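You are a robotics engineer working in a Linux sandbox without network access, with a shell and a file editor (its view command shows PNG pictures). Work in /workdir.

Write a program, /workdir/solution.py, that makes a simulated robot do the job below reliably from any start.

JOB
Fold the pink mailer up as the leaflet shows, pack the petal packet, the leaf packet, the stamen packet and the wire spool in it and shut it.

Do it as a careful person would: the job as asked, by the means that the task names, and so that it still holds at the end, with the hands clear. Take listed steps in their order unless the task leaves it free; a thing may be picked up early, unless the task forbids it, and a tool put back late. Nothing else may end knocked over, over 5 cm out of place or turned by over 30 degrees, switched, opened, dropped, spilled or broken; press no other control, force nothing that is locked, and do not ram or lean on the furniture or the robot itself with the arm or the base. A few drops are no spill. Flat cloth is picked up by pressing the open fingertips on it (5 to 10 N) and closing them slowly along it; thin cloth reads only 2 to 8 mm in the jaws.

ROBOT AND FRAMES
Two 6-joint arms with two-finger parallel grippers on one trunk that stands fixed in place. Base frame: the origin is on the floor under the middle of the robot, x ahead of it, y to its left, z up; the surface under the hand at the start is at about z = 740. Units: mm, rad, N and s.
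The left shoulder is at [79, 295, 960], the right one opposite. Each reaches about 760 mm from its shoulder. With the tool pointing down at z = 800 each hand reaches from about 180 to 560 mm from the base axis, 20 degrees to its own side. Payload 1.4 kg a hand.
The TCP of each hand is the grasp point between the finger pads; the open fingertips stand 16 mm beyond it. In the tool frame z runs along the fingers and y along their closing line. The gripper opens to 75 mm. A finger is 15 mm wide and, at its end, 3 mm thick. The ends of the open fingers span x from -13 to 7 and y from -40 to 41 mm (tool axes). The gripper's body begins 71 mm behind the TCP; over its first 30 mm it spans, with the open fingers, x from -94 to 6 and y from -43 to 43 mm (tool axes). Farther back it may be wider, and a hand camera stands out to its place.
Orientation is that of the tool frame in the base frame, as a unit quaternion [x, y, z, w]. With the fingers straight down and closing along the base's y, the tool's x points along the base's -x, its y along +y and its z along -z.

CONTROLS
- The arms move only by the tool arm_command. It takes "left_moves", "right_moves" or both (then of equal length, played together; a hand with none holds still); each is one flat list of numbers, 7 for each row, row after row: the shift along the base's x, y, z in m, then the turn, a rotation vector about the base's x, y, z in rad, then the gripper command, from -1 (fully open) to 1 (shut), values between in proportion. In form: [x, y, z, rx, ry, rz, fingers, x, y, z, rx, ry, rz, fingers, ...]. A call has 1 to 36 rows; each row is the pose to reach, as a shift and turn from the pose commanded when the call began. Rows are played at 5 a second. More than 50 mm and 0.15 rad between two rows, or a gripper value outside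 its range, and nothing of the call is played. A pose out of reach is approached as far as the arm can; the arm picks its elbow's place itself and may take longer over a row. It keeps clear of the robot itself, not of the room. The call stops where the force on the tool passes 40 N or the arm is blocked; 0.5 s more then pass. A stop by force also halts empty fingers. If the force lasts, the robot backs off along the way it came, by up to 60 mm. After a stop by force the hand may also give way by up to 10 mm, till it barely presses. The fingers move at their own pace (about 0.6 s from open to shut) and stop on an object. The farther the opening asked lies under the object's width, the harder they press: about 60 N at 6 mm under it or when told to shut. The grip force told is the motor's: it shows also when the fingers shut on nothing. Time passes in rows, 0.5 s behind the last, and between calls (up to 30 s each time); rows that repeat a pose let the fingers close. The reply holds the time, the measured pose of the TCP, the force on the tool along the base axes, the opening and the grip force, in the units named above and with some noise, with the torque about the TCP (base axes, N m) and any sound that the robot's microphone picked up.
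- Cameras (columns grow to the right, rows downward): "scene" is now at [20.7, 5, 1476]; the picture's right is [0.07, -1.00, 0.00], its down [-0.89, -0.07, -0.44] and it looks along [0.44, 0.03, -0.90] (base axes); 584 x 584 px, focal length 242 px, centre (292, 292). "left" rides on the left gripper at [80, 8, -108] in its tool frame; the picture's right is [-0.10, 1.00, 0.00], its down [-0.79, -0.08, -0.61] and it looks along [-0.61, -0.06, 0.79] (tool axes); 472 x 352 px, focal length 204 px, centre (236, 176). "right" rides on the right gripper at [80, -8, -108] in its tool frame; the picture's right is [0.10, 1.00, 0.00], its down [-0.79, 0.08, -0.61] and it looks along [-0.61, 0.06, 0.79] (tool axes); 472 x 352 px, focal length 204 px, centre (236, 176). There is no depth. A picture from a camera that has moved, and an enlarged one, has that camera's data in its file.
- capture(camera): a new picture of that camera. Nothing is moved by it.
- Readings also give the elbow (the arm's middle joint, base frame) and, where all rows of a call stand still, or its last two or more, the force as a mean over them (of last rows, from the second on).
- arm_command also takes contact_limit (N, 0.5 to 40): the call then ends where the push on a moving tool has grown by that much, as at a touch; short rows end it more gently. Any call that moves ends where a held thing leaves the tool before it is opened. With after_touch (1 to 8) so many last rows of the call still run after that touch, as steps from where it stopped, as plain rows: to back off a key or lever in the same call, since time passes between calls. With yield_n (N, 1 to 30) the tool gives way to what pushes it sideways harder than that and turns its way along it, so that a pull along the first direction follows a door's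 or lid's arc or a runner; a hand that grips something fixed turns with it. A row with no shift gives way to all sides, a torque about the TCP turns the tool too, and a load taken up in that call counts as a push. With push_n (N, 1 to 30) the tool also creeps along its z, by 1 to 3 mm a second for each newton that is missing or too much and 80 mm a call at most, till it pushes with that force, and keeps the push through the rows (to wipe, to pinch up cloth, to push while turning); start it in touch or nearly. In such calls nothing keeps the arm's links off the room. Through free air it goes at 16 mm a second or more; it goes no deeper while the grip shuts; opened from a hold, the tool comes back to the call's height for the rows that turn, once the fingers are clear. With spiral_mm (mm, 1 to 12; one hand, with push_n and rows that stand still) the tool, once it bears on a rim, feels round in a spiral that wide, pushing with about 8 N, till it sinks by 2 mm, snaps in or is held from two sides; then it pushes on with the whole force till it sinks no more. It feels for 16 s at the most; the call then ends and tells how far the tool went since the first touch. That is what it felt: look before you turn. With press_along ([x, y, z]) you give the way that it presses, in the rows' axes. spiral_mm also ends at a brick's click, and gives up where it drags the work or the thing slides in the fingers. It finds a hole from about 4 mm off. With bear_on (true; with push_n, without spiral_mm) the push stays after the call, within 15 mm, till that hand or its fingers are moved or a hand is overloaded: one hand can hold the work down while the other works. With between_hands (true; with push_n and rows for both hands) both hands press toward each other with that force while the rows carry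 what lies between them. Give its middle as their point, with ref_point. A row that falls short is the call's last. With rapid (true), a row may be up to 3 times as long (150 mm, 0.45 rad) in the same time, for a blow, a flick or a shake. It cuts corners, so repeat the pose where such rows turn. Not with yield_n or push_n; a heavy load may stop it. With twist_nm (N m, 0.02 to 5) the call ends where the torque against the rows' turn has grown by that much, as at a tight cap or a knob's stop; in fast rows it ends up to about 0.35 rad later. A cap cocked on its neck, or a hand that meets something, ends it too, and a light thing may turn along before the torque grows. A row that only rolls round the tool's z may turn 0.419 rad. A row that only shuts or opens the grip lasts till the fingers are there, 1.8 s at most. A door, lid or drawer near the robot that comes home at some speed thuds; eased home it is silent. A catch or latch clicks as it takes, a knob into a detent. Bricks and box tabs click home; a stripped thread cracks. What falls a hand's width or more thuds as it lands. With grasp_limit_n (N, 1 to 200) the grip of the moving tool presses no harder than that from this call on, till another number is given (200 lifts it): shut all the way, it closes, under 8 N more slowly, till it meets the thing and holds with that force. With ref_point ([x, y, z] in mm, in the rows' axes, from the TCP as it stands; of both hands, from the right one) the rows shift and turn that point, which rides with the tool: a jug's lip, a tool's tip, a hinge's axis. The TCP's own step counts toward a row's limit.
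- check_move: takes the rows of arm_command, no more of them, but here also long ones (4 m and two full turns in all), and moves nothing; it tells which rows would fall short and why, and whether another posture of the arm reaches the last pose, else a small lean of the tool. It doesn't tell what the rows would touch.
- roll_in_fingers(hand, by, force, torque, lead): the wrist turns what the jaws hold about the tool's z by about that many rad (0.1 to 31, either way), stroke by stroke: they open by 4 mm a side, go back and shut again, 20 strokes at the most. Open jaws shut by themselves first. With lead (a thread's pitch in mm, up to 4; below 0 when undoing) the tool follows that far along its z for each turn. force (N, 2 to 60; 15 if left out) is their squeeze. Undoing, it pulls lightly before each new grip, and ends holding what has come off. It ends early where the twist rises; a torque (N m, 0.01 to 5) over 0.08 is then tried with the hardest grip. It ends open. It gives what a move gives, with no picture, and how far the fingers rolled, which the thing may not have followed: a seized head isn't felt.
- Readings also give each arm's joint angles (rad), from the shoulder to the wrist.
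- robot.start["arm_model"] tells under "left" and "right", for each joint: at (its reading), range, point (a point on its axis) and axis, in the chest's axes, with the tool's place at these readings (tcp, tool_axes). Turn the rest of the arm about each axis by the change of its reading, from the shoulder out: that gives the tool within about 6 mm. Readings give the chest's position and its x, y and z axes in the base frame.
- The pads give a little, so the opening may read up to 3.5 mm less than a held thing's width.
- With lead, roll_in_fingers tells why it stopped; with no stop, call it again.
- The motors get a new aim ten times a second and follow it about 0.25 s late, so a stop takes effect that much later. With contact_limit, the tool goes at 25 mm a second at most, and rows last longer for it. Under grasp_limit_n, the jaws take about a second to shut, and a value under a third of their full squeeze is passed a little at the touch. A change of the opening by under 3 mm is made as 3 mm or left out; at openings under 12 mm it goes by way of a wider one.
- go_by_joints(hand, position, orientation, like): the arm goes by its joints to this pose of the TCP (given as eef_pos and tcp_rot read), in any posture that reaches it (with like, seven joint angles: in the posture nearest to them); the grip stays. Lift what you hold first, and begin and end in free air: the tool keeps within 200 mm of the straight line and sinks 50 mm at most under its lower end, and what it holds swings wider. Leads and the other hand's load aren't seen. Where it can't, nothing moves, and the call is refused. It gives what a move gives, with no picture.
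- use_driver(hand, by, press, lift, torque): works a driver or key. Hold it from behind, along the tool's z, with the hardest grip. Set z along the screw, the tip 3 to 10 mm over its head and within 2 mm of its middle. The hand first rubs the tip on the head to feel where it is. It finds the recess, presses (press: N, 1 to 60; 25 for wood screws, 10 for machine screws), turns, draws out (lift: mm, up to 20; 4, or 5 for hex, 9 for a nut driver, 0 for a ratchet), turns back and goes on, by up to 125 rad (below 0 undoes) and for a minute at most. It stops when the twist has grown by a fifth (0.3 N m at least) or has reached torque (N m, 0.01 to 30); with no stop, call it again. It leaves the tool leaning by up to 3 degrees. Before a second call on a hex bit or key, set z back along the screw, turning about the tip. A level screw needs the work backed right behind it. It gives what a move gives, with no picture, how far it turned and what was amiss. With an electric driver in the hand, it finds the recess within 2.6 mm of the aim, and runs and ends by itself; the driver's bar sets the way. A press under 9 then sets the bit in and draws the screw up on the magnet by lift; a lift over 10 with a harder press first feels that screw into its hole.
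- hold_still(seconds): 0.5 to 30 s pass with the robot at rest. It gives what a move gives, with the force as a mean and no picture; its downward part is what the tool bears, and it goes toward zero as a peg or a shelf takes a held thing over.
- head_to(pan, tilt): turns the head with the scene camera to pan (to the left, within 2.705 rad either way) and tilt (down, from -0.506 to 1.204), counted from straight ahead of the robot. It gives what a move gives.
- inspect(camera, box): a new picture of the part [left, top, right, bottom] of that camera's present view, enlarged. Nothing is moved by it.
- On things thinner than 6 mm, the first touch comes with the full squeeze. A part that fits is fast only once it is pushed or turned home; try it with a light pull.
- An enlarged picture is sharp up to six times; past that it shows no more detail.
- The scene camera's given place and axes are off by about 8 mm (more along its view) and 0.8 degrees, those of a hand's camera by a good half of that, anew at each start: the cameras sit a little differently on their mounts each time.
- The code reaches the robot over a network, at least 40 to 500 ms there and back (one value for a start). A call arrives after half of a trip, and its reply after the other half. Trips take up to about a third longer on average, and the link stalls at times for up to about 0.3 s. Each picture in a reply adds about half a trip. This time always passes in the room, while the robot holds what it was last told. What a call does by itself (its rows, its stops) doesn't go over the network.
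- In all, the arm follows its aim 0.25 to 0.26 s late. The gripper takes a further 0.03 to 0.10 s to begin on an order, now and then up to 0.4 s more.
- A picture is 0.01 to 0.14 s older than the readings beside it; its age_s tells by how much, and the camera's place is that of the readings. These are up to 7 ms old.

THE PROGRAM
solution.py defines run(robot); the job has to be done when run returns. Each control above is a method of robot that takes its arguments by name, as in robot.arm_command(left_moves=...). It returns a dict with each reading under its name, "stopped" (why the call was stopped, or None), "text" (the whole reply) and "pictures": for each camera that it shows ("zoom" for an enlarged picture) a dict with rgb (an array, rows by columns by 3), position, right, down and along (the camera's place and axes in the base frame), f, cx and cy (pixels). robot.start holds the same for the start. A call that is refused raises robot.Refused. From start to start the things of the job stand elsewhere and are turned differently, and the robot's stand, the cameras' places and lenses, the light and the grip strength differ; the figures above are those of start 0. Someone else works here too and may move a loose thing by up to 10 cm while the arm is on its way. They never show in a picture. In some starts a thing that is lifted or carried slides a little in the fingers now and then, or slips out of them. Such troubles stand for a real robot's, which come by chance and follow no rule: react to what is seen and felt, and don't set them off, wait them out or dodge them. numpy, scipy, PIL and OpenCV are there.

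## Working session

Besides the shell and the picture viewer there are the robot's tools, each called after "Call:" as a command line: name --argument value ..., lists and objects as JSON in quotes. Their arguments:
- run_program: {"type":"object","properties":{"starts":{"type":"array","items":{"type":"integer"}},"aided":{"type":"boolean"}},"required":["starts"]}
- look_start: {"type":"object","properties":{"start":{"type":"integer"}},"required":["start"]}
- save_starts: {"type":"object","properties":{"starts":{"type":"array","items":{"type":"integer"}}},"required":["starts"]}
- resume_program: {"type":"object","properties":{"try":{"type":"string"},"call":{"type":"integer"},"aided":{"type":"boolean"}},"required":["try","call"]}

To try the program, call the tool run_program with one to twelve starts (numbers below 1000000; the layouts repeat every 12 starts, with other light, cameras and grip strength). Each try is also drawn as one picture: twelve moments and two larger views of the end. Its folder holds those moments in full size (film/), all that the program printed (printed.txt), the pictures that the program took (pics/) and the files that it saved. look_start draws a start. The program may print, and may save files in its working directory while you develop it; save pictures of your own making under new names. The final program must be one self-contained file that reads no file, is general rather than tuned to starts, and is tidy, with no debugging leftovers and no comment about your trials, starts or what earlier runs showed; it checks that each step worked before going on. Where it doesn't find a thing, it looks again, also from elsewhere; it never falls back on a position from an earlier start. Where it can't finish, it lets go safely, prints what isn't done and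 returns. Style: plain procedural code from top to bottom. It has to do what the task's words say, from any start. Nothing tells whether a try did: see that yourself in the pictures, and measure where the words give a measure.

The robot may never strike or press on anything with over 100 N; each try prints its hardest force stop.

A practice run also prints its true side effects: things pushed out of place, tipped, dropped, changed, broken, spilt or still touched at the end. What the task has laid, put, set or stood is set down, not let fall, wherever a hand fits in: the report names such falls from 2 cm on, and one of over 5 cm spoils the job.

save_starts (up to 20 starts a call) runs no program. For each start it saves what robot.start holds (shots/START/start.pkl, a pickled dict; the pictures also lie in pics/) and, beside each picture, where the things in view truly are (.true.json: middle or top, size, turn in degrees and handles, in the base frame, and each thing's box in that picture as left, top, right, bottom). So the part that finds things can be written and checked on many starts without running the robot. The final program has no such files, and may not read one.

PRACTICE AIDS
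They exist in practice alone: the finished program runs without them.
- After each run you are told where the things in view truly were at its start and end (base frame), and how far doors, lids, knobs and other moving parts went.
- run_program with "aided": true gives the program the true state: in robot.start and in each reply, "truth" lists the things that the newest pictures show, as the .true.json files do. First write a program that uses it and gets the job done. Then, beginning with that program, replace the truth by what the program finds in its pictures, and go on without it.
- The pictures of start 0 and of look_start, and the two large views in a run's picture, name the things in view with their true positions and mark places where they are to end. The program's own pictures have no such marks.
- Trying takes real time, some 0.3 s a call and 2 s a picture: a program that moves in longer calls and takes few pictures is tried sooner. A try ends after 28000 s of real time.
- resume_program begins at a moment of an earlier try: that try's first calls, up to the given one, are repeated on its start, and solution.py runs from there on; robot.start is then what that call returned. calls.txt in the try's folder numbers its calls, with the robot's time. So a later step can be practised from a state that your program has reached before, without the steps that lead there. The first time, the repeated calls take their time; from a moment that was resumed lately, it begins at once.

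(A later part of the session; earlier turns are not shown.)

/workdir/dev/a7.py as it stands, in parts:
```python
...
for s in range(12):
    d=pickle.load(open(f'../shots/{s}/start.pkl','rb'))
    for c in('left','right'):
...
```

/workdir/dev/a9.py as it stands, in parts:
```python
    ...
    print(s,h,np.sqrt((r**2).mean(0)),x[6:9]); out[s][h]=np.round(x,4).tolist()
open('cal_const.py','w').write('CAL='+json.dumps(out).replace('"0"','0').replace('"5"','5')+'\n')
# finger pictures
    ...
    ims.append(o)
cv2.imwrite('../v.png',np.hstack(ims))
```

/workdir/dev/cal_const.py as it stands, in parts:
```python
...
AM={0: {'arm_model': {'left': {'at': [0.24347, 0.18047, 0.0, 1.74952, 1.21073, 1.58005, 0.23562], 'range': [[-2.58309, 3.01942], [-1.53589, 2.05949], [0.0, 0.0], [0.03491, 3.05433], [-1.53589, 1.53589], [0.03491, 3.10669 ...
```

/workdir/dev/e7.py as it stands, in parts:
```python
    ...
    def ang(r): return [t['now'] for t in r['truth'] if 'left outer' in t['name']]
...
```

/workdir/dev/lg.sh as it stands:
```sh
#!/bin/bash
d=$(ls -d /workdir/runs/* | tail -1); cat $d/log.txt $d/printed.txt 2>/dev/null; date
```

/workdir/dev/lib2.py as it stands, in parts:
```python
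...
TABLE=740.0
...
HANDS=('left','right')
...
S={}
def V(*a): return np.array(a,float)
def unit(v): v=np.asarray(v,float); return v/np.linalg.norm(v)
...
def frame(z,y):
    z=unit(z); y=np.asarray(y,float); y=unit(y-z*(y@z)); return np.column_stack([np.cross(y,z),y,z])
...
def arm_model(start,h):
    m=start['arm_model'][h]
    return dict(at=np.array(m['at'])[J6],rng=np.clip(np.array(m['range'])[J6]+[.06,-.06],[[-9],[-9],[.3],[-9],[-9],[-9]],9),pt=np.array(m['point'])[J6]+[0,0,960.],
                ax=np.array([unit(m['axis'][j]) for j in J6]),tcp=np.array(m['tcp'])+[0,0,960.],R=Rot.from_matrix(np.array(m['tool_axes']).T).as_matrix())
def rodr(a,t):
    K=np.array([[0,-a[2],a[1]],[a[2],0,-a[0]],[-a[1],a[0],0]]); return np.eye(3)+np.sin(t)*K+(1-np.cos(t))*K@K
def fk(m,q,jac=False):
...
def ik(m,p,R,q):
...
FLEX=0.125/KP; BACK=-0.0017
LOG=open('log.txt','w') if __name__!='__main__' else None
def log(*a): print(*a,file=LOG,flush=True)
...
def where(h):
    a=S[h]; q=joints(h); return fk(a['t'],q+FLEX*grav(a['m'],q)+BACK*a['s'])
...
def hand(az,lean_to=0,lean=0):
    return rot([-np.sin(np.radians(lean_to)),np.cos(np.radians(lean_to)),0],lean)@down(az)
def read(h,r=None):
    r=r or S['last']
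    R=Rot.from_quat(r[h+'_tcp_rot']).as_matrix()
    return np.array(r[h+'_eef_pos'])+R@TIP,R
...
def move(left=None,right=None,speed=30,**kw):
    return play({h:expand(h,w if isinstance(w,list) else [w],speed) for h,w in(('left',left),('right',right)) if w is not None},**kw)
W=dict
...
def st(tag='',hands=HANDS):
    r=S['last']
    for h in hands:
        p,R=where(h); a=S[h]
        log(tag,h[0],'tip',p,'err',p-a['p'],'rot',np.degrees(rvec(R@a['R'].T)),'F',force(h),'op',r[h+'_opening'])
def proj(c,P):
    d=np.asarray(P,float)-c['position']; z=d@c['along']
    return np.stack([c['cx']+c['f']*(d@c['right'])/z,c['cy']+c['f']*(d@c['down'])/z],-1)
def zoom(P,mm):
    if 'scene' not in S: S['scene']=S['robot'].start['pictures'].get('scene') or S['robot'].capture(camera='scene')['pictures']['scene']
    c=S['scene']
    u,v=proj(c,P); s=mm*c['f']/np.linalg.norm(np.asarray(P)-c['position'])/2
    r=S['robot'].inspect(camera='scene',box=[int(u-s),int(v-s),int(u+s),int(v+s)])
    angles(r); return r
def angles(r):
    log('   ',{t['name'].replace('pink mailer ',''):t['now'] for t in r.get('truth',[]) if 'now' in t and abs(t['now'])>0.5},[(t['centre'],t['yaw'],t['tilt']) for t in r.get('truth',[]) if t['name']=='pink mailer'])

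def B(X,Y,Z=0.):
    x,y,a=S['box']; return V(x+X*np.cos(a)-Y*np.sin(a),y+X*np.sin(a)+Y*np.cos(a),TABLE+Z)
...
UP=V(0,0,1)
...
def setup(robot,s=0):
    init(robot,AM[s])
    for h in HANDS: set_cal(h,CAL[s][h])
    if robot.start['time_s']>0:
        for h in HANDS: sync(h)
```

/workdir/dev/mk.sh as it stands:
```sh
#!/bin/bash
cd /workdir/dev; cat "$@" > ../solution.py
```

```bash
cd /workdir/dev; python3 a9.py; cat a8.py | head -30; cat mont.py
```

```text
0 left [0.52 0.41 0.52 0.33 0.35 0.55] [-2.77 -0.29  0.46]
0 right [0.57 0.51 0.61 0.41 0.23 0.33] [-2.76 -0.57  0.92]
5 left [0.72 0.55 0.76 0.35 0.35 0.25] [ 1.45  0.25 -2.19]
5 right [0.55 0.77 1.06 0.71 0.64 0.25] [-0.01 -1.06  5.17]
exec(open('lib1.py').read()); exec(open('vis0.py').read())
import pickle
np.set_printoptions(precision=2)
cal=pickle.load(open('cal.pkl','rb'))
def grav(m,q):
    p,R,J,pt=fk(m,q,True); ax=J[3:].T
    com=[((pt[1]+pt[2])/2,1.4,1),((pt[2]+pt[3])/2,1.0,2),((pt[3]+pt[4])/2,.45,3),((pt[4]+pt[5])/2,.4,4),(pt[5]+R@[0,0,45],.75,5)]
    return np.array([sum(ax[j]@np.cross(c-pt[j],[0,0,-9.81*w])/1000 for c,w,k in com if k>=j) for j in range(6)])
for s,(am,L) in cal.items():
  for h in HANDS:
    m=arm_model({'arm_model':am},h); D=[]
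    for l in L:
        if l['tag']!=h: continue
        p,R=l['r']; q,e=ik(m,p,R,m['at']); c=l['c']; c2=moved(c,l['x'])
        A=lambda c:Rot.from_matrix(np.c_[c['right'],c['down'],c['along']]).as_matrix()
        D.append((q,R.T@(c['position']-p),R.T@A(c),c2['position'],A(c2),grav(m,q),l['s']))
    for name,use in(('base',[2]),('base+flex',[0,2]),('base+back',[1,2]),('all',[0,1,2])):
        def res(x,full=False):
            out=[]
            for q,t,Rc,pc,Ac,g,sg in D:
                qq=q+x[:6]+(0 in use)*x[12:18]*g+(1 in use)*x[18:24]*sg
                p,R=fk(m,qq)
                if 2 in use:
                    Rb=Rot.from_rotvec(x[27:30]).as_matrix(); p=Rb@(p-[400,0,740])+[400,0,740]+x[24:27]; R=Rb@R
                dp=p+R@(t+x[6:9])-pc; dr=rvec(R@Rot.from_rotvec(x[9:12]).as_matrix()@Rc@Ac.T)
                out.append(np.r_[dp+np.cross(dr,-R@t),np.degrees(dr)*2.5])
            if full: return np.array(out)
            return np.r_[np.ravel(out),x[:6]/.1,x[6:9]/4,x[9:12]/.008,x[12:18]/.05,x[18:24]/.02,x[24:27]/10,x[27:]/.02]
        x=least_squares(res,np.zeros(30),x_scale='jac').x; r=res(x,True)
        print(s,h[0],name,'rms tip',np.sqrt((r[:,:3]**2).mean(0)),'deg',np.sqrt((r[:,3:]**2).mean(0))/2.5)
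import sys,glob,os
from PIL import Image,ImageDraw
# mont.py RUN cols size [ids or pattern...]
run=sys.argv[1]
d=sorted(glob.glob('/workdir/runs/*'))[-1] if run=='last' else glob.glob(f'/workdir/runs/{run}*')[0]
cols=int(sys.argv[2]); sz=int(sys.argv[3])
fs=[f for f in sorted(glob.glob(d+'/pics/*.png')) if not os.path.basename(f).startswith('000')]
a=sys.argv[4:]
if a:
    if ':' in a[0]:
        i,j=a[0].split(':'); fs=fs[int(i) if i else None:int(j) if j else None]
    else: fs=[f for f in fs if any((x.isdigit() and int(os.path.basename(f).split('_')[0])==int(x)) or (not x.isdigit() and x in f) for x in a)]
rows=(len(fs)+cols-1)//cols
W=Image.new('RGB',(cols*sz,rows*sz))
for i,f in enumerate(fs):
    m=Image.open(f).convert('RGB'); k=sz/max(m.size); m=m.resize((int(m.size[0]*k),int(m.size[1]*k)),Image.LANCZOS)
    ImageDraw.Draw(m).text((3,3),os.path.basename(f)[:-4],fill=(255,255,0))
    W.paste(m,((i%cols)*sz,(i//cols)*sz))
W.save('/workdir/v.png'); print(d,len(fs))
```

View /workdir/v.png

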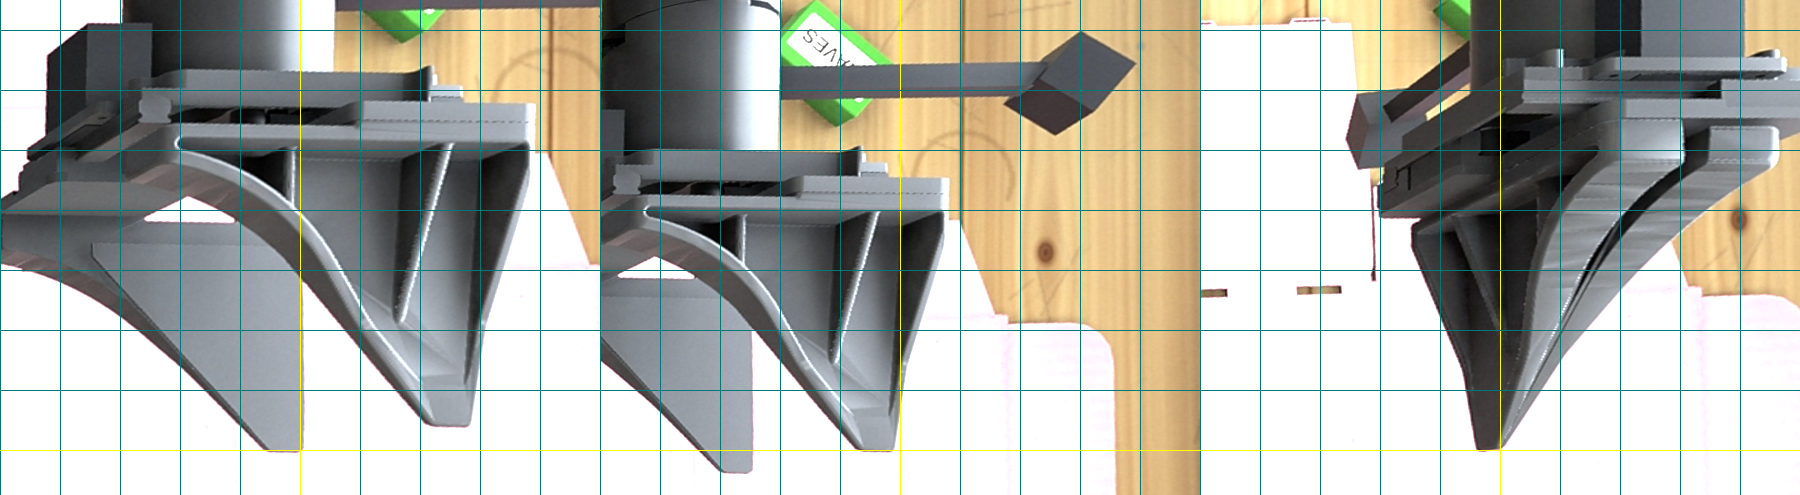

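```bash
cd /workdir/dev
cat > card.py <<'E'
def mirrored(pts): return [(-x,y) for x,y in pts[::-1]]
def both(pts): return pts+mirrored(pts)
PANELS={'base':(None,None,None,both([(98.3,-56.5),(98.3,56.5)])),
 'front':('base',(0,-56.5),(0,-1),both([(0.1,-107.5),(7.4,-110.6),(10.5,-118),(94.8,-118),(94.8,-56.5)])),
 'back':('base',(0,56.5),(0,1),both([(94.8,56.5),(94.8,117.5),(86.8,119.5)])),
 'lid':('back',(0,119.5),(0,1),both([(86.8,119.5),(86.8,229.6)])),
 'tuck':('lid',(0,229.6),(0,1),both([(81.8,229.6),(81.8,266.5),(79.2,276),(72.2,283.6),(62,286.6)]))}
for s,k in((1,'R'),(-1,'L')):
    for name,parent,x,pts in(('outer','base',98.3,[(98.3,-57.8),(161.2,-57.8),(161.2,57.8),(98.3,57.8)]),('top','outer'+k,161.2,[(161.2,-53.8),(168,-53.8),(168,53.8),(161.2,53.8)]),
        ('inner','top'+k,168,[(168,-53.8),(227.6,-50.4),(227.6,50.4),(168,53.8)]),('frontear','front',94.8,[(94.8,-116.5),(122,-114.6),(146,-100.8),(146,-63),(142.5,-59.5),(94.8,-59.5)]),
        ('backear','back',94.8,[(94.8,59.5),(142.5,59.5),(146,63),(146,101.3),(122,115.6),(94.8,117.5)]),('wing','lid',86.8,[(86.8,122),(99,124.6),(114.2,134.7),(126.8,149),(140.2,168.5),(140.2,203.7),(86.8,222.6)])):
        PANELS[name+k]=(parent,(s*x,0),(s,0),pts if s>0 else mirrored(pts))
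def panel_frame(name,ang,box):
    parent,hinge,out,_=PANELS[name]
    if parent is None: return rodr([0,0,1],box[2]),V(box[0],box[1],TABLE+1.5)
    R,t=panel_frame(parent,ang,box); Rh=rodr([out[1],-out[0],0],np.radians(ang.get(name,0))); o=V(*hinge,0)
    return R@Rh,t+R@(o-Rh@o)
def on(name,X,Y,Z=0.,**ang):
    R,t=panel_frame(name,{**S.get('ang',{}),**ang},S['box']); return t+R@V(X,Y,Z)
E
cat > geo.py <<'E'
exec(open('/workdir/dev/lib2.py').read().replace("LOG=open('log.txt','w') if __name__!='__main__' else None","LOG=None")); exec(open('/workdir/dev/cal_const.py').read()); exec(open('/workdir/dev/card.py').read())
M={h:arm_model(AM[0],h) for h in HANDS}
def hand_parts(g,h='left'):
    U=[0,20,28,40,60,75]; XL=[-5,-22,-29,-40,-65,-94]; T=np.interp(U,[0,28,75],[3,7,22]); parts=[]
    for s in(1,-1):
        for i in range(5):
            parts.append(('fing' if i else 'tip',[(x,s*(g/2+t),-U[j]) for j in(i,i+1) for x,t in((6,0),(6,T[j]),(XL[j],T[j]*.8),(XL[j],0))]))
    parts.append(('body',[(x,y,-u) for u in(78,105) for x,y in((10,-47),(10,47),(-94,47),(-94,-47))]))
    parts.append(('wrist',[(x,y,-u) for u in(105,250) for x,y in((-14,-28),(-14,28),(-85,28),(-85,-28))]))
    c=8 if h=='left' else -8
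    parts.append(('cam',[(x,c+y,-u) for u in(108,142) for x,y in((98,-13),(98,13),(64,13),(64,-13))]))
    parts.append(('rod',[(x,c*.5+y,-u) for u in(119,129) for x,y in((64,-5),(64,5),(-14,5),(-14,-5))]))
    return [(n,np.array(p,float)) for n,p in parts]
def cloud(c,step=5):
    n=[max(2,int(np.linalg.norm(c[i]-c[0])/step)+2) for i in(1,3,4)]
    a,b,d=np.meshgrid(*[np.linspace(0,1,k) for k in n],indexing='ij'); m=(a%1==0)|(b%1==0)|(d%1==0); a,b,d=a[m,None],b[m,None],d[m,None]
    q=lambda k:(c[k]*(1-a)+c[k+1]*a)*(1-b)+(c[k+3]*(1-a)+c[k+2]*a)*b
    return q(0)*(1-d)+q(4)*d
_C={}
def hand_cloud(h,p,R,g):
    k=(h,round(g))
    if k not in _C:
        ps=[(n,cloud(c)) for n,c in hand_parts(g,h)]; _C[k]=np.array([n for n,c in ps for _ in c]),np.vstack([c for n,c in ps])
    return _C[k][0],p+_C[k][1]@R.T
def poly_dist(P,poly):
    poly=np.array(poly,float); d=np.full(len(P),1e9); ins=np.zeros(len(P),bool)
    for a,b in zip(poly,np.roll(poly,-1,0)):
        t=np.clip((P-a)@(b-a)/((b-a)@(b-a)+1e-9),0,1); d=np.minimum(d,np.linalg.norm(P-a-t[:,None]*(b-a),axis=1))
        ins^=((a[1]>P[:,1])!=(b[1]>P[:,1]))&(P[:,0]<(b[0]-a[0])*(P[:,1]-a[1])/(b[1]-a[1]+1e-12)+a[0])
    return np.where(ins,-d,d)
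def clear(h,p,R,g,ang=None,lim=8):
    N,P=hand_cloud(h,p,R,g); out={}
    for n in PANELS:
        Rp,t=panel_frame(n,S.get('ang',{}) if ang is None else ang,S['box']); Q=(P-t)@Rp; m=abs(Q[:,2])<lim+2
        if not m.any(): continue
        e=poly_dist(Q[m,:2],PANELS[n][3]); z=abs(Q[m,2])-1.5
        d=np.where(z<1.2,np.where(e<0,e,e),np.hypot(np.maximum(e,0),z)); d=np.where((z<1.2)&(e<0)&(N[m]=='tip'),z,d)
        for part in set(N[m][d<lim]): out[n+'/'+part]=round(d[N[m]==part].min())
    for part in set(N[P[:,2]<TABLE+lim]): out['table/'+part]=round(P[N==part,2].min()-TABLE)
    return out
def reach(h,p,R,q=None):
    m=M[h]; best=None
    for q0 in([q] if q is not None else [])+[m['at']]:
        qq,e=ik(m,p,R,q0)
        if best is None or e<best[1]-.1: best=qq,e
        if e<.5: break
    q,e=best; pt=fk(m,q,True)[3]; mg=np.minimum(q-m['rng'][:,0],m['rng'][:,1]-q)
    return q,e,mg,pt
def plate(h,p,R,g,pt):
    P=np.vstack([hand_cloud(h,p,R,g)[1][::7]]); d=lambda P:np.hypot(np.maximum(P[:,0]-150,0),np.maximum(abs(P[:,2]-890)-12,0))
    return min(d(P).min(),d(pt[3:5]).min()-35)
def report(tag,h,p,R,g=0,ang=None,lim=6):
    q,e,mg,pt=reach(h,p,R); j=mg.argmin()
    print(tag,h[0],'OK' if e<1 else 'ERR%.0f'%e,'j%d m%.2f'%(j,mg[j]),'plate%.0f'%plate(h,p,R,g,pt),clear(h,p,R,g,ang,lim))
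def render(hands,ang,az=200,el=35,size=480,scale=.8,ctr=None):
    a,e=np.radians(az),np.radians(el); v=V(np.cos(a)*np.cos(e),np.sin(a)*np.cos(e),np.sin(e)); r=unit(np.cross(UP,v)); u=np.cross(v,r); ctr=B(0,0,60) if ctr is None else ctr
    pts=[];col=[]
    for n in PANELS:
        Rp,t=panel_frame(n,ang,S['box']); poly=np.array(PANELS[n][3]); lo,hi=poly.min(0),poly.max(0); G=np.stack(np.meshgrid(np.arange(lo[0],hi[0],1.),np.arange(lo[1],hi[1],1.)),-1).reshape(-1,2)
        d=poly_dist(G,poly); G=G[d<0]; pts.append(t+np.c_[G,0*G[:,0]]@Rp.T); col.append(np.where(d[d<0,None]>-1.5,V(90,60,130),V(200,170,245)*(.65+.35*abs(Rp[:,2]@unit(V(.3,.5,1))))))
    for h,p,R,g in hands:
        for n,c in hand_parts(g,h):
            P=cloud(c,1.2); pts.append(p+P@R.T); k=V(110,110,110)+(V(60,0,0) if h=='left' else V(0,50,0)); col.append(k*(.55+.6*((P-P.mean(0))@R.T@unit(V(.3,.2,1))/60+.5).clip(0,1))[:,None])
        pt=reach(h,p,R)[3]
        for i in range(1,4):
            P=pt[i]+np.linspace(0,1,300)[:,None]*(pt[i+1]-pt[i]); pts.append(P); col.append(np.zeros_like(P))
    P=np.vstack(pts)-ctr; C=np.vstack(col); o=np.argsort(P@v); x=(size/2+scale*P[o]@r).astype(int); y=(size/2-scale*P[o]@u).astype(int); m=(x>=0)&(x<size-1)&(y>=0)&(y<size-1)
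    im=np.full((size,size,3),235,np.uint8)
    for dx,dy in((1,0),(0,1),(0,0)): im[y[m]+dy,x[m]+dx]=C[o][m].clip(0,255)
    return im
E
cat > t1.py <<'E'
exec(open('geo.py').read())
# reachable lean directions for left hand; x-axis horizontal (flat blade) 
for p in (V(300,50,760),V(400,100,770),V(480,100,790),V(570,200,750),V(490,120,880)):
    print(p)
    for lean in(20,45,60,75):
        s=''
        for to in range(0,271,15):
            d=V(np.cos(np.radians(to))*np.sin(np.radians(lean)),np.sin(np.radians(to))*np.sin(np.radians(lean)),np.cos(np.radians(lean)))
            R=frame(-d,np.cross(-d,V(-1,.8,0))); R=frame(-d,R[:,1]); best=0
            for sg in(1,-1):
                q,e,mg,pt=reach('left',p,frame(-d,sg*R[:,1]))
                if e<1: best=max(best,2 if plate('left',p,frame(-d,sg*R[:,1]),0,pt)>15 else 1)
            s+=' .p#'[best+1]*1+'  '
        print(lean,s)
print('   '+''.join('%-3d'%(t//15) for t in range(0,271,15)))
E
python3 t1.py
```

```text
Traceback (most recent call last):
  File "/workdir/dev/t1.py", line 1, in <module>
    exec(open('geo.py').read())
    ~~~~^^^^^^^^^^^^^^^^^^^^^^^
  File "<string>", line 2, in <module>
NameError: name 'AM' is not defined
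```

```bash
cd /workdir/dev; python3 - <<'E'
import pickle,json
AM={s:{'arm_model':pickle.load(open(f'/workdir/shots/{s}/start.pkl','rb'))['arm_model']} for s in (0,5)}
open('cal_const.py','a').write('AM='+repr(AM)+'\n')
E
sed -i "s#open('cal_const.py','w')#open('/tmp/cal_const.py','w')#" a9.py; python3 t1.py
```

```text
[300.  50. 760.]
20 #  #  #  #  #  #  #  #  #  #  #  #  #  #  #  #  #  #  #  
45 .  .  #  #  #  #  #  #  #  #  #  p  p  p  p  #  #  .  .  
60 .  .  .  #  #  #  #  #  #  p  p  p  p  p  p  p  .  .  .  
75 .  .  .  .  #  #  #  .  .  .  .  .  p  p  p  .  .  .  .  
[400. 100. 770.]
20 #  #  #  #  #  #  #  #  #  #  #  #  #  #  #  #  #  #  #  
45 .  .  .  .  #  #  #  #  #  #  #  #  #  #  #  #  #  .  .  
60 .  .  .  .  #  #  #  #  #  #  #  #  #  #  #  #  #  .  .  
75 .  .  .  .  .  #  #  #  #  .  .  .  p  #  #  #  .  .  .  
[480. 100. 790.]
20 .  .  .  .  #  #  #  #  #  #  #  #  #  #  #  #  #  .  .  
45 .  .  .  .  .  #  #  #  #  #  #  #  #  #  #  #  #  .  .  
60 .  .  .  .  .  #  #  #  #  #  #  #  #  #  #  #  .  .  .  
75 .  .  .  .  .  .  #  #  #  #  #  #  #  #  #  #  .  .  .  
[570. 200. 750.]
20 .  .  .  .  .  .  .  #  #  #  #  #  #  #  #  #  .  .  .  
45 .  .  .  .  .  .  .  #  #  #  #  #  #  #  #  #  #  .  .  
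60 .  .  .  .  .  .  .  #  #  #  #  #  #  #  #  #  #  .  .  
75 .  .  .  .  .  .  .  #  #  #  #  #  #  #  #  #  .  .  .  
[490. 120. 880.]
20 .  .  .  .  .  .  #  #  #  #  #  #  #  #  #  #  .  .  .  
45 .  .  .  .  .  .  #  #  #  #  #  #  #  #  #  #  .  .  .  
60 .  .  .  .  .  .  #  #  #  #  #  #  #  #  #  #  .  .  .  
75 .  .  .  .  .  .  #  #  #  #  #  #  #  #  #  #  .  .  .  
   0  1  2  3  4  5  6  7  8  9  10 11 12 13 14 15 16 17 18 
```

```bash
cd /workdir/dev; cat > t2.py <<'E'
exec(open('geo.py').read())
import pickle
ims=[]
for s in range(12):
    c=pickle.load(open(f'../shots/{s}/start.pkl','rb'))['pictures']['scene']
    k=.4; Y,X=np.meshgrid(np.arange(650,-650,-1/k),np.arange(900,100,-1/k))
    uv=proj(c,np.stack([X,Y,0*X+740],-1)).astype(np.float32)-.5
    o=cv2.remap(c['rgb'][...,::-1].copy(),uv[...,0],uv[...,1],cv2.INTER_CUBIC)
    for x in range(200,900,100): cv2.line(o,(0,int((900-x)*k)),(8 if x!=700 else 520,int((900-x)*k)),(255,255,0))
    for y in(-400,0,400):
        for x in(300,500): cv2.circle(o,(int((650-y)*k),int((900-x)*k)),2,(255,255,0),-1)
    cv2.putText(o,str(s),(10,20),0,.7,(0,255,255),2); ims.append(o)
cv2.imwrite('../v.png',np.vstack([np.hstack(ims[i:i+3]) for i in range(0,12,3)]))
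E
python3 t2.py
```

```text
(no output)
```

View /workdir/v.png

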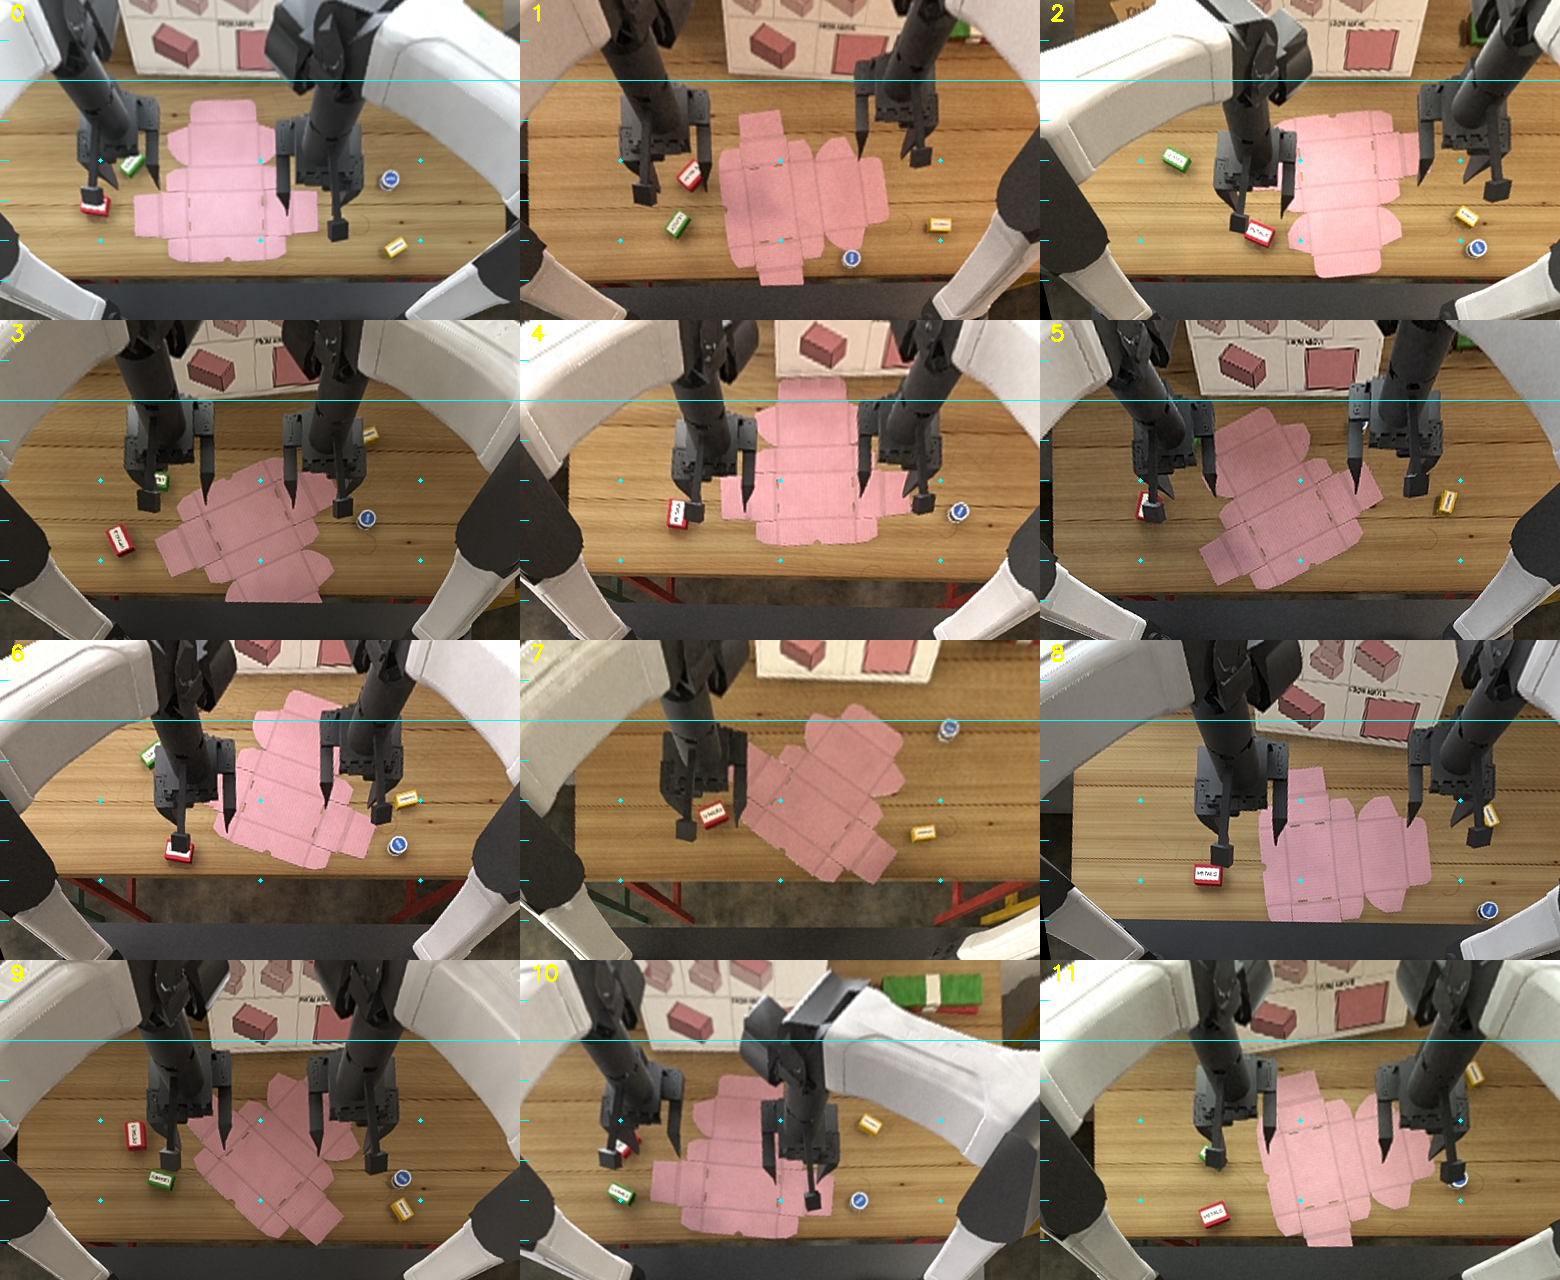

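```bash
cd /workdir/dev
sed -i 's/((10,-47),(10,47),(-94,47),(-94,-47))/((10,-w),(10,w),(-94,w),(-94,-w))/; s/parts=\[\]$/parts=[]; w=56-g\/6/' geo.py
cat > e8.py <<'E'
def run(robot):
    setup(robot); S['box']=[367,82,np.radians(-88)]; S['ang']=dict(outerL=81,innerL=33)
    move(right=[W(p=B(60,0,2),R=hand(20,-90,35),n=2),W(F=[0,0,-20],n=3)],speed=15); st('down')
    def g(i,r=45,**k):
        a=dict(outerL=81,topL=i/2,innerL=i/2); R,t=panel_frame('innerL',a,S['box'])
        return W(p=t+R@V(-168-r,0,0),R=frame(R[:,0],-R[:,2]*np.sign(1)),**k)
    w=g(33); print(w['R'])
    if w['R'][0,0]>0: flip=np.diag([-1.,-1,1])
    else: flip=np.eye(3)
    G=lambda i,r=40,**k:W(g(i,r,**k),R=g(i)['R']@flip)
    move(left=[W(p=B(-170,0,120),g=40),W(p=B(-130,0,175),R=hand(0)),G(33,90),G(33,40,v=10)])
    move(left=W(g=0,n=6),grasp_limit_n=20); angles(S['last'])
    for i in(10,-10,-30,-50,-70):
        r=move(left=[G(i),W(n=1)],speed=10); st(i,['left']); angles(r)
    robot.hold_still(seconds=5); zoom(B(-100,0,50),300)
    r=move(left=[W(g=50,n=3),G(-30,90),W(p=B(-200,0,180),R=hand(0))]); angles(r)
    for F in(3,8):
        move(right=[W(F=[0,0,-F],n=3),W(n=1)]); st('a',['right'])
        r=move(right=[W(p=S['right']['p']+V(40,0,0),v=8),W(n=2)]); st('b',['right']); angles(r)
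E
./mk.sh lib2.py cal_const.py card.py e8.py
```

```text
(no output)
```

Call:
resume_program --try "011_start0" --call 49 --aided true

```text
start 0: the program ran to its end; ended at 180 s after 18 calls; force stops 0; side effects: kit box is still touched; picture: runs/013_start0/film.png
truly, at the start (base frame, mm): pink mailer middle [365.0, 81.0, 741.0], turned -89.0 degrees; petal packet middle [385.0, 404.0, 749.0], turned -99.0 degrees; pink mailer inside top [369.0, 81.0, 743.0], turned -89.0 degrees; leaf packet middle [489.0, 312.0, 748.0], turned 140.0 degrees; stamen packet middle [276.0, -341.0, 748.0], turned 123.0 degrees; wire spool middle [445.0, -329.0, 748.0], turned -89.0 degrees; pink mailer left outer wall middle [362.0, 211.0, 741.0], turned to -0.0 degrees (shut 90.0, open 0.0); pink mailer left wall top middle [361.0, 246.0, 741.0], turned to 0.0 degrees (shut 90.0, open 0.0); pink mailer left front ear middle [276.0, 199.0, 741.0], turned to -0.0 degrees (shut 90.0, open 0.0); pink mailer left inner wall middle [361.0, 280.0, 741.0], turned to 0.0 degrees (shut 90.0, open 0.0); pink mailer left back ear middle [449.0, 203.0, 741.0], turned to 0.0 degrees (shut 90.0, open 0.0); pink mailer right front ear middle [282.0, -41.0, 741.0], turned to -0.0 degrees (shut 90.0, open 0.0); pink mailer front wall middle [278.0, 79.0, 741.0], turned to 0.0 degrees (shut 90.0, open 0.0); pink mailer right wall top middle [369.0, -84.0, 741.0], turned to 0.0 degrees (shut 90.0, open 0.0); pink mailer right outer wall middle [368.0, -49.0, 741.0], turned to -0.0 degrees (shut 90.0, open 0.0); pink mailer right inner wall middle [370.0, -118.0, 741.0], turned to 0.0 degrees (shut 90.0, open 0.0)
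truly, at the end (base frame, mm): pink mailer middle [396.0, 78.0, 741.0], turned -85.0 degrees; petal packet middle [391.0, 356.0, 749.0], turned -99.0 degrees; pink mailer inside top [400.0, 78.0, 743.0], turned -85.0 degrees; leaf packet middle [489.0, 312.0, 748.0], turned 140.0 degrees; stamen packet middle [276.0, -341.0, 748.0], turned 123.0 degrees; pink mailer right outer wall middle [407.0, -52.0, 742.0], turned to 0.4 degrees (shut 90.0, open 0.0); pink mailer right back ear middle [492.0, -35.0, 742.0], turned to 0.3 degrees (shut 90.0, open 0.0); pink mailer right wall top middle [410.0, -87.0, 742.0], turned to 0.0 degrees (shut 90.0, open 0.0); pink mailer back wall middle [484.0, 85.0, 741.0], turned to -0.0 degrees (shut 90.0, open 0.0); pink mailer right front ear middle [319.0, -49.0, 742.0], turned to 0.1 degrees (shut 90.0, open 0.0); pink mailer front wall middle [308.0, 70.0, 742.0], turned to 0.2 degrees (shut 90.0, open 0.0); pink mailer left inner wall middle [383.0, 226.0, 828.0], turned to -17.2 degrees (shut 90.0, open 0.0); pink mailer right inner wall middle [412.0, -121.0, 742.0], turned to -0.0 degrees (shut 90.0, open 0.0); pink mailer left wall top middle [385.0, 203.0, 802.0], turned to -1.1 degrees (shut 90.0, open 0.0); pink mailer right lid wing middle [579.0, -17.0, 742.0], turned to 0.2 degrees (shut 90.0, open 0.0); pink mailer left outer wall middle [386.0, 189.0, 770.0], turned to 65.6 degrees (shut 90.0, open 0.0)
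truly, parts that move: pink mailer left outer wall turns from 90 (shut) to 0 (open) degrees: -0 at the start, -0 to 142 on the way, 65.6 at the end; pink mailer left wall top turns from 90 (shut) to 0 (open) degrees: 0 at the start, -10.8 to 1.9 on the way, -1.1 at the end; pink mailer left front ear turns from 90 (shut) to 0 (open) degrees: -0 at the start, -0 to 0.1 on the way, 0.1 at the end; pink mailer left inner wall turns from 90 (shut) to 0 (open) degrees: 0 at the start, -50.7 to 34.9 on the way, -17.2 at the end; pink mailer left back ear turns from 90 (shut) to 0 (open) degrees: 0 at the start, 0 to 0 on the way, 0 at the end; pink mailer right front ear turns from 90 (shut) to 0 (open) degrees: -0 at the start, -0 to 0.1 on the way, 0.1 at the end; pink mailer front wall turns from 90 (shut) to 0 (open) degrees: 0 at the start, 0 to 0.2 on the way, 0.2 at the end; pink mailer right wall top turns from 90 (shut) to 0 (open) degrees: 0 at the start, 0 to 0 on the way, 0 at the end
[[-1.  -0.  -0. ]
 [-0.   0.9  0.4]
 [ 0.   0.4 -0.9]]
```

```bash
cd /workdir; dev/lg.sh | cut -c1-220
```

```text
down l tip [364.9 222.3 770.1] err [0. 0. 0.] rot [0. 0. 0.] F [-0.1  0.1  0. ] op 0.0
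down r tip [365.   23.9 738.2] err [-4.1  1.8 -3.8] rot [ 0.3 -0.4  0.1] F [  0.3  -2.2 -19.7] op 0.0
    {'left inner wall': 34.9, 'left wall top': 0.7, 'left outer wall': 77.9} [([367.0, 78.0, 741.0], -88.0, 0)]
10 l tip [363.8 194.3 849.6] err [ 0.6  4.4 -0.8] rot [ 0.7 -0.3  0.1] F [-0.3 -0.8  1. ] op 2.4
    {'left inner wall': 20.2, 'left wall top': -1.8, 'left outer wall': 73.5} [([367.0, 78.0, 741.0], -88.0, 0)]
-10 l tip [363.7 211.9 847.1] err [ 0.9  7.2 -0.9] rot [ 1.5 -0.6  0.2] F [-0.4 -1.6 -0. ] op 2.4
    {'left inner wall': 6.8, 'left wall top': -4.3, 'left outer wall': 70.4} [([367.0, 78.0, 741.0], -88.0, 0)]
-30 l tip [363.3 222.  841. ] err [1.1 4.  0. ] rot [ 0.8 -0.4  0.3] F [-0.2 -1.6 -1. ] op 2.4
    {'left inner wall': -17.0, 'left wall top': -4.8, 'left outer wall': 73.5} [([367.0, 78.0, 741.0], -88.0, 0)]
-50 l tip [362.6 231.8 829. ] err [ 0.7  3.6 -0.9] rot [0.6 0.  0.1] F [ 0.3 -2.  -0.9] op 2.4
    {'left inner wall': -35.0, 'left wall top': -7.5, 'left outer wall': 74.0} [([367.0, 77.0, 741.0], -88.0, 0)]
-70 l tip [363.6 237.9 814.8] err [ 2.   3.9 -1.4] rot [ 0.7 -0.5  0. ] F [-0.1 -2.2 -0. ] op 2.4
    {'left inner wall': -50.7, 'left wall top': -10.8, 'left outer wall': 73.1} [([367.0, 77.0, 741.0], -88.0, 0)]
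    {'left inner wall': -50.7, 'left wall top': -10.5, 'left outer wall': 73.0} [([367.0, 77.0, 741.0], -88.0, 0)]
    {'left inner wall': -18.1, 'left wall top': -1.6, 'left outer wall': 62.0} [([367.0, 77.0, 741.0], -88.0, 0)]
a r tip [366.7  25.4 741.6] err [-2.4  3.3 -0.4] rot [ 0.9 -0.6  0.1] F [-0.5 -2.6 -1.6] op 0.0
b r tip [395.3  22.7 741.4] err [-13.8   0.7  -0.6] rot [0.3 3.1 0.7] F [ 1.8  0.2 -4.7] op 0.0
    {'left inner wall': -17.5, 'left wall top': -1.2, 'left outer wall': 64.7} [([387.0, 78.0, 741.0], -86.0, 0)]
a r tip [395.2  22.1 740.1] err [-13.9   0.   -1.9] rot [0.1 3.2 0.7] F [ 1.7  0.2 -9.9] op 0.0
b r tip [407.6  20.9 739. ] err [-41.5  -1.1  -3. ] rot [-0.8  9.3  1.2] F [  4.7   0.1 -10.3] op 0.0
    {'left inner wall': -17.2, 'left wall top': -1.1, 'left outer wall': 65.6} [([396.0, 78.0, 741.0], -85.0, 0)]
[[-1.  -0.  -0. ]
 [-0.   0.9  0.4]
 [ 0.   0.4 -0.9]]
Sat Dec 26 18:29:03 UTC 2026
```

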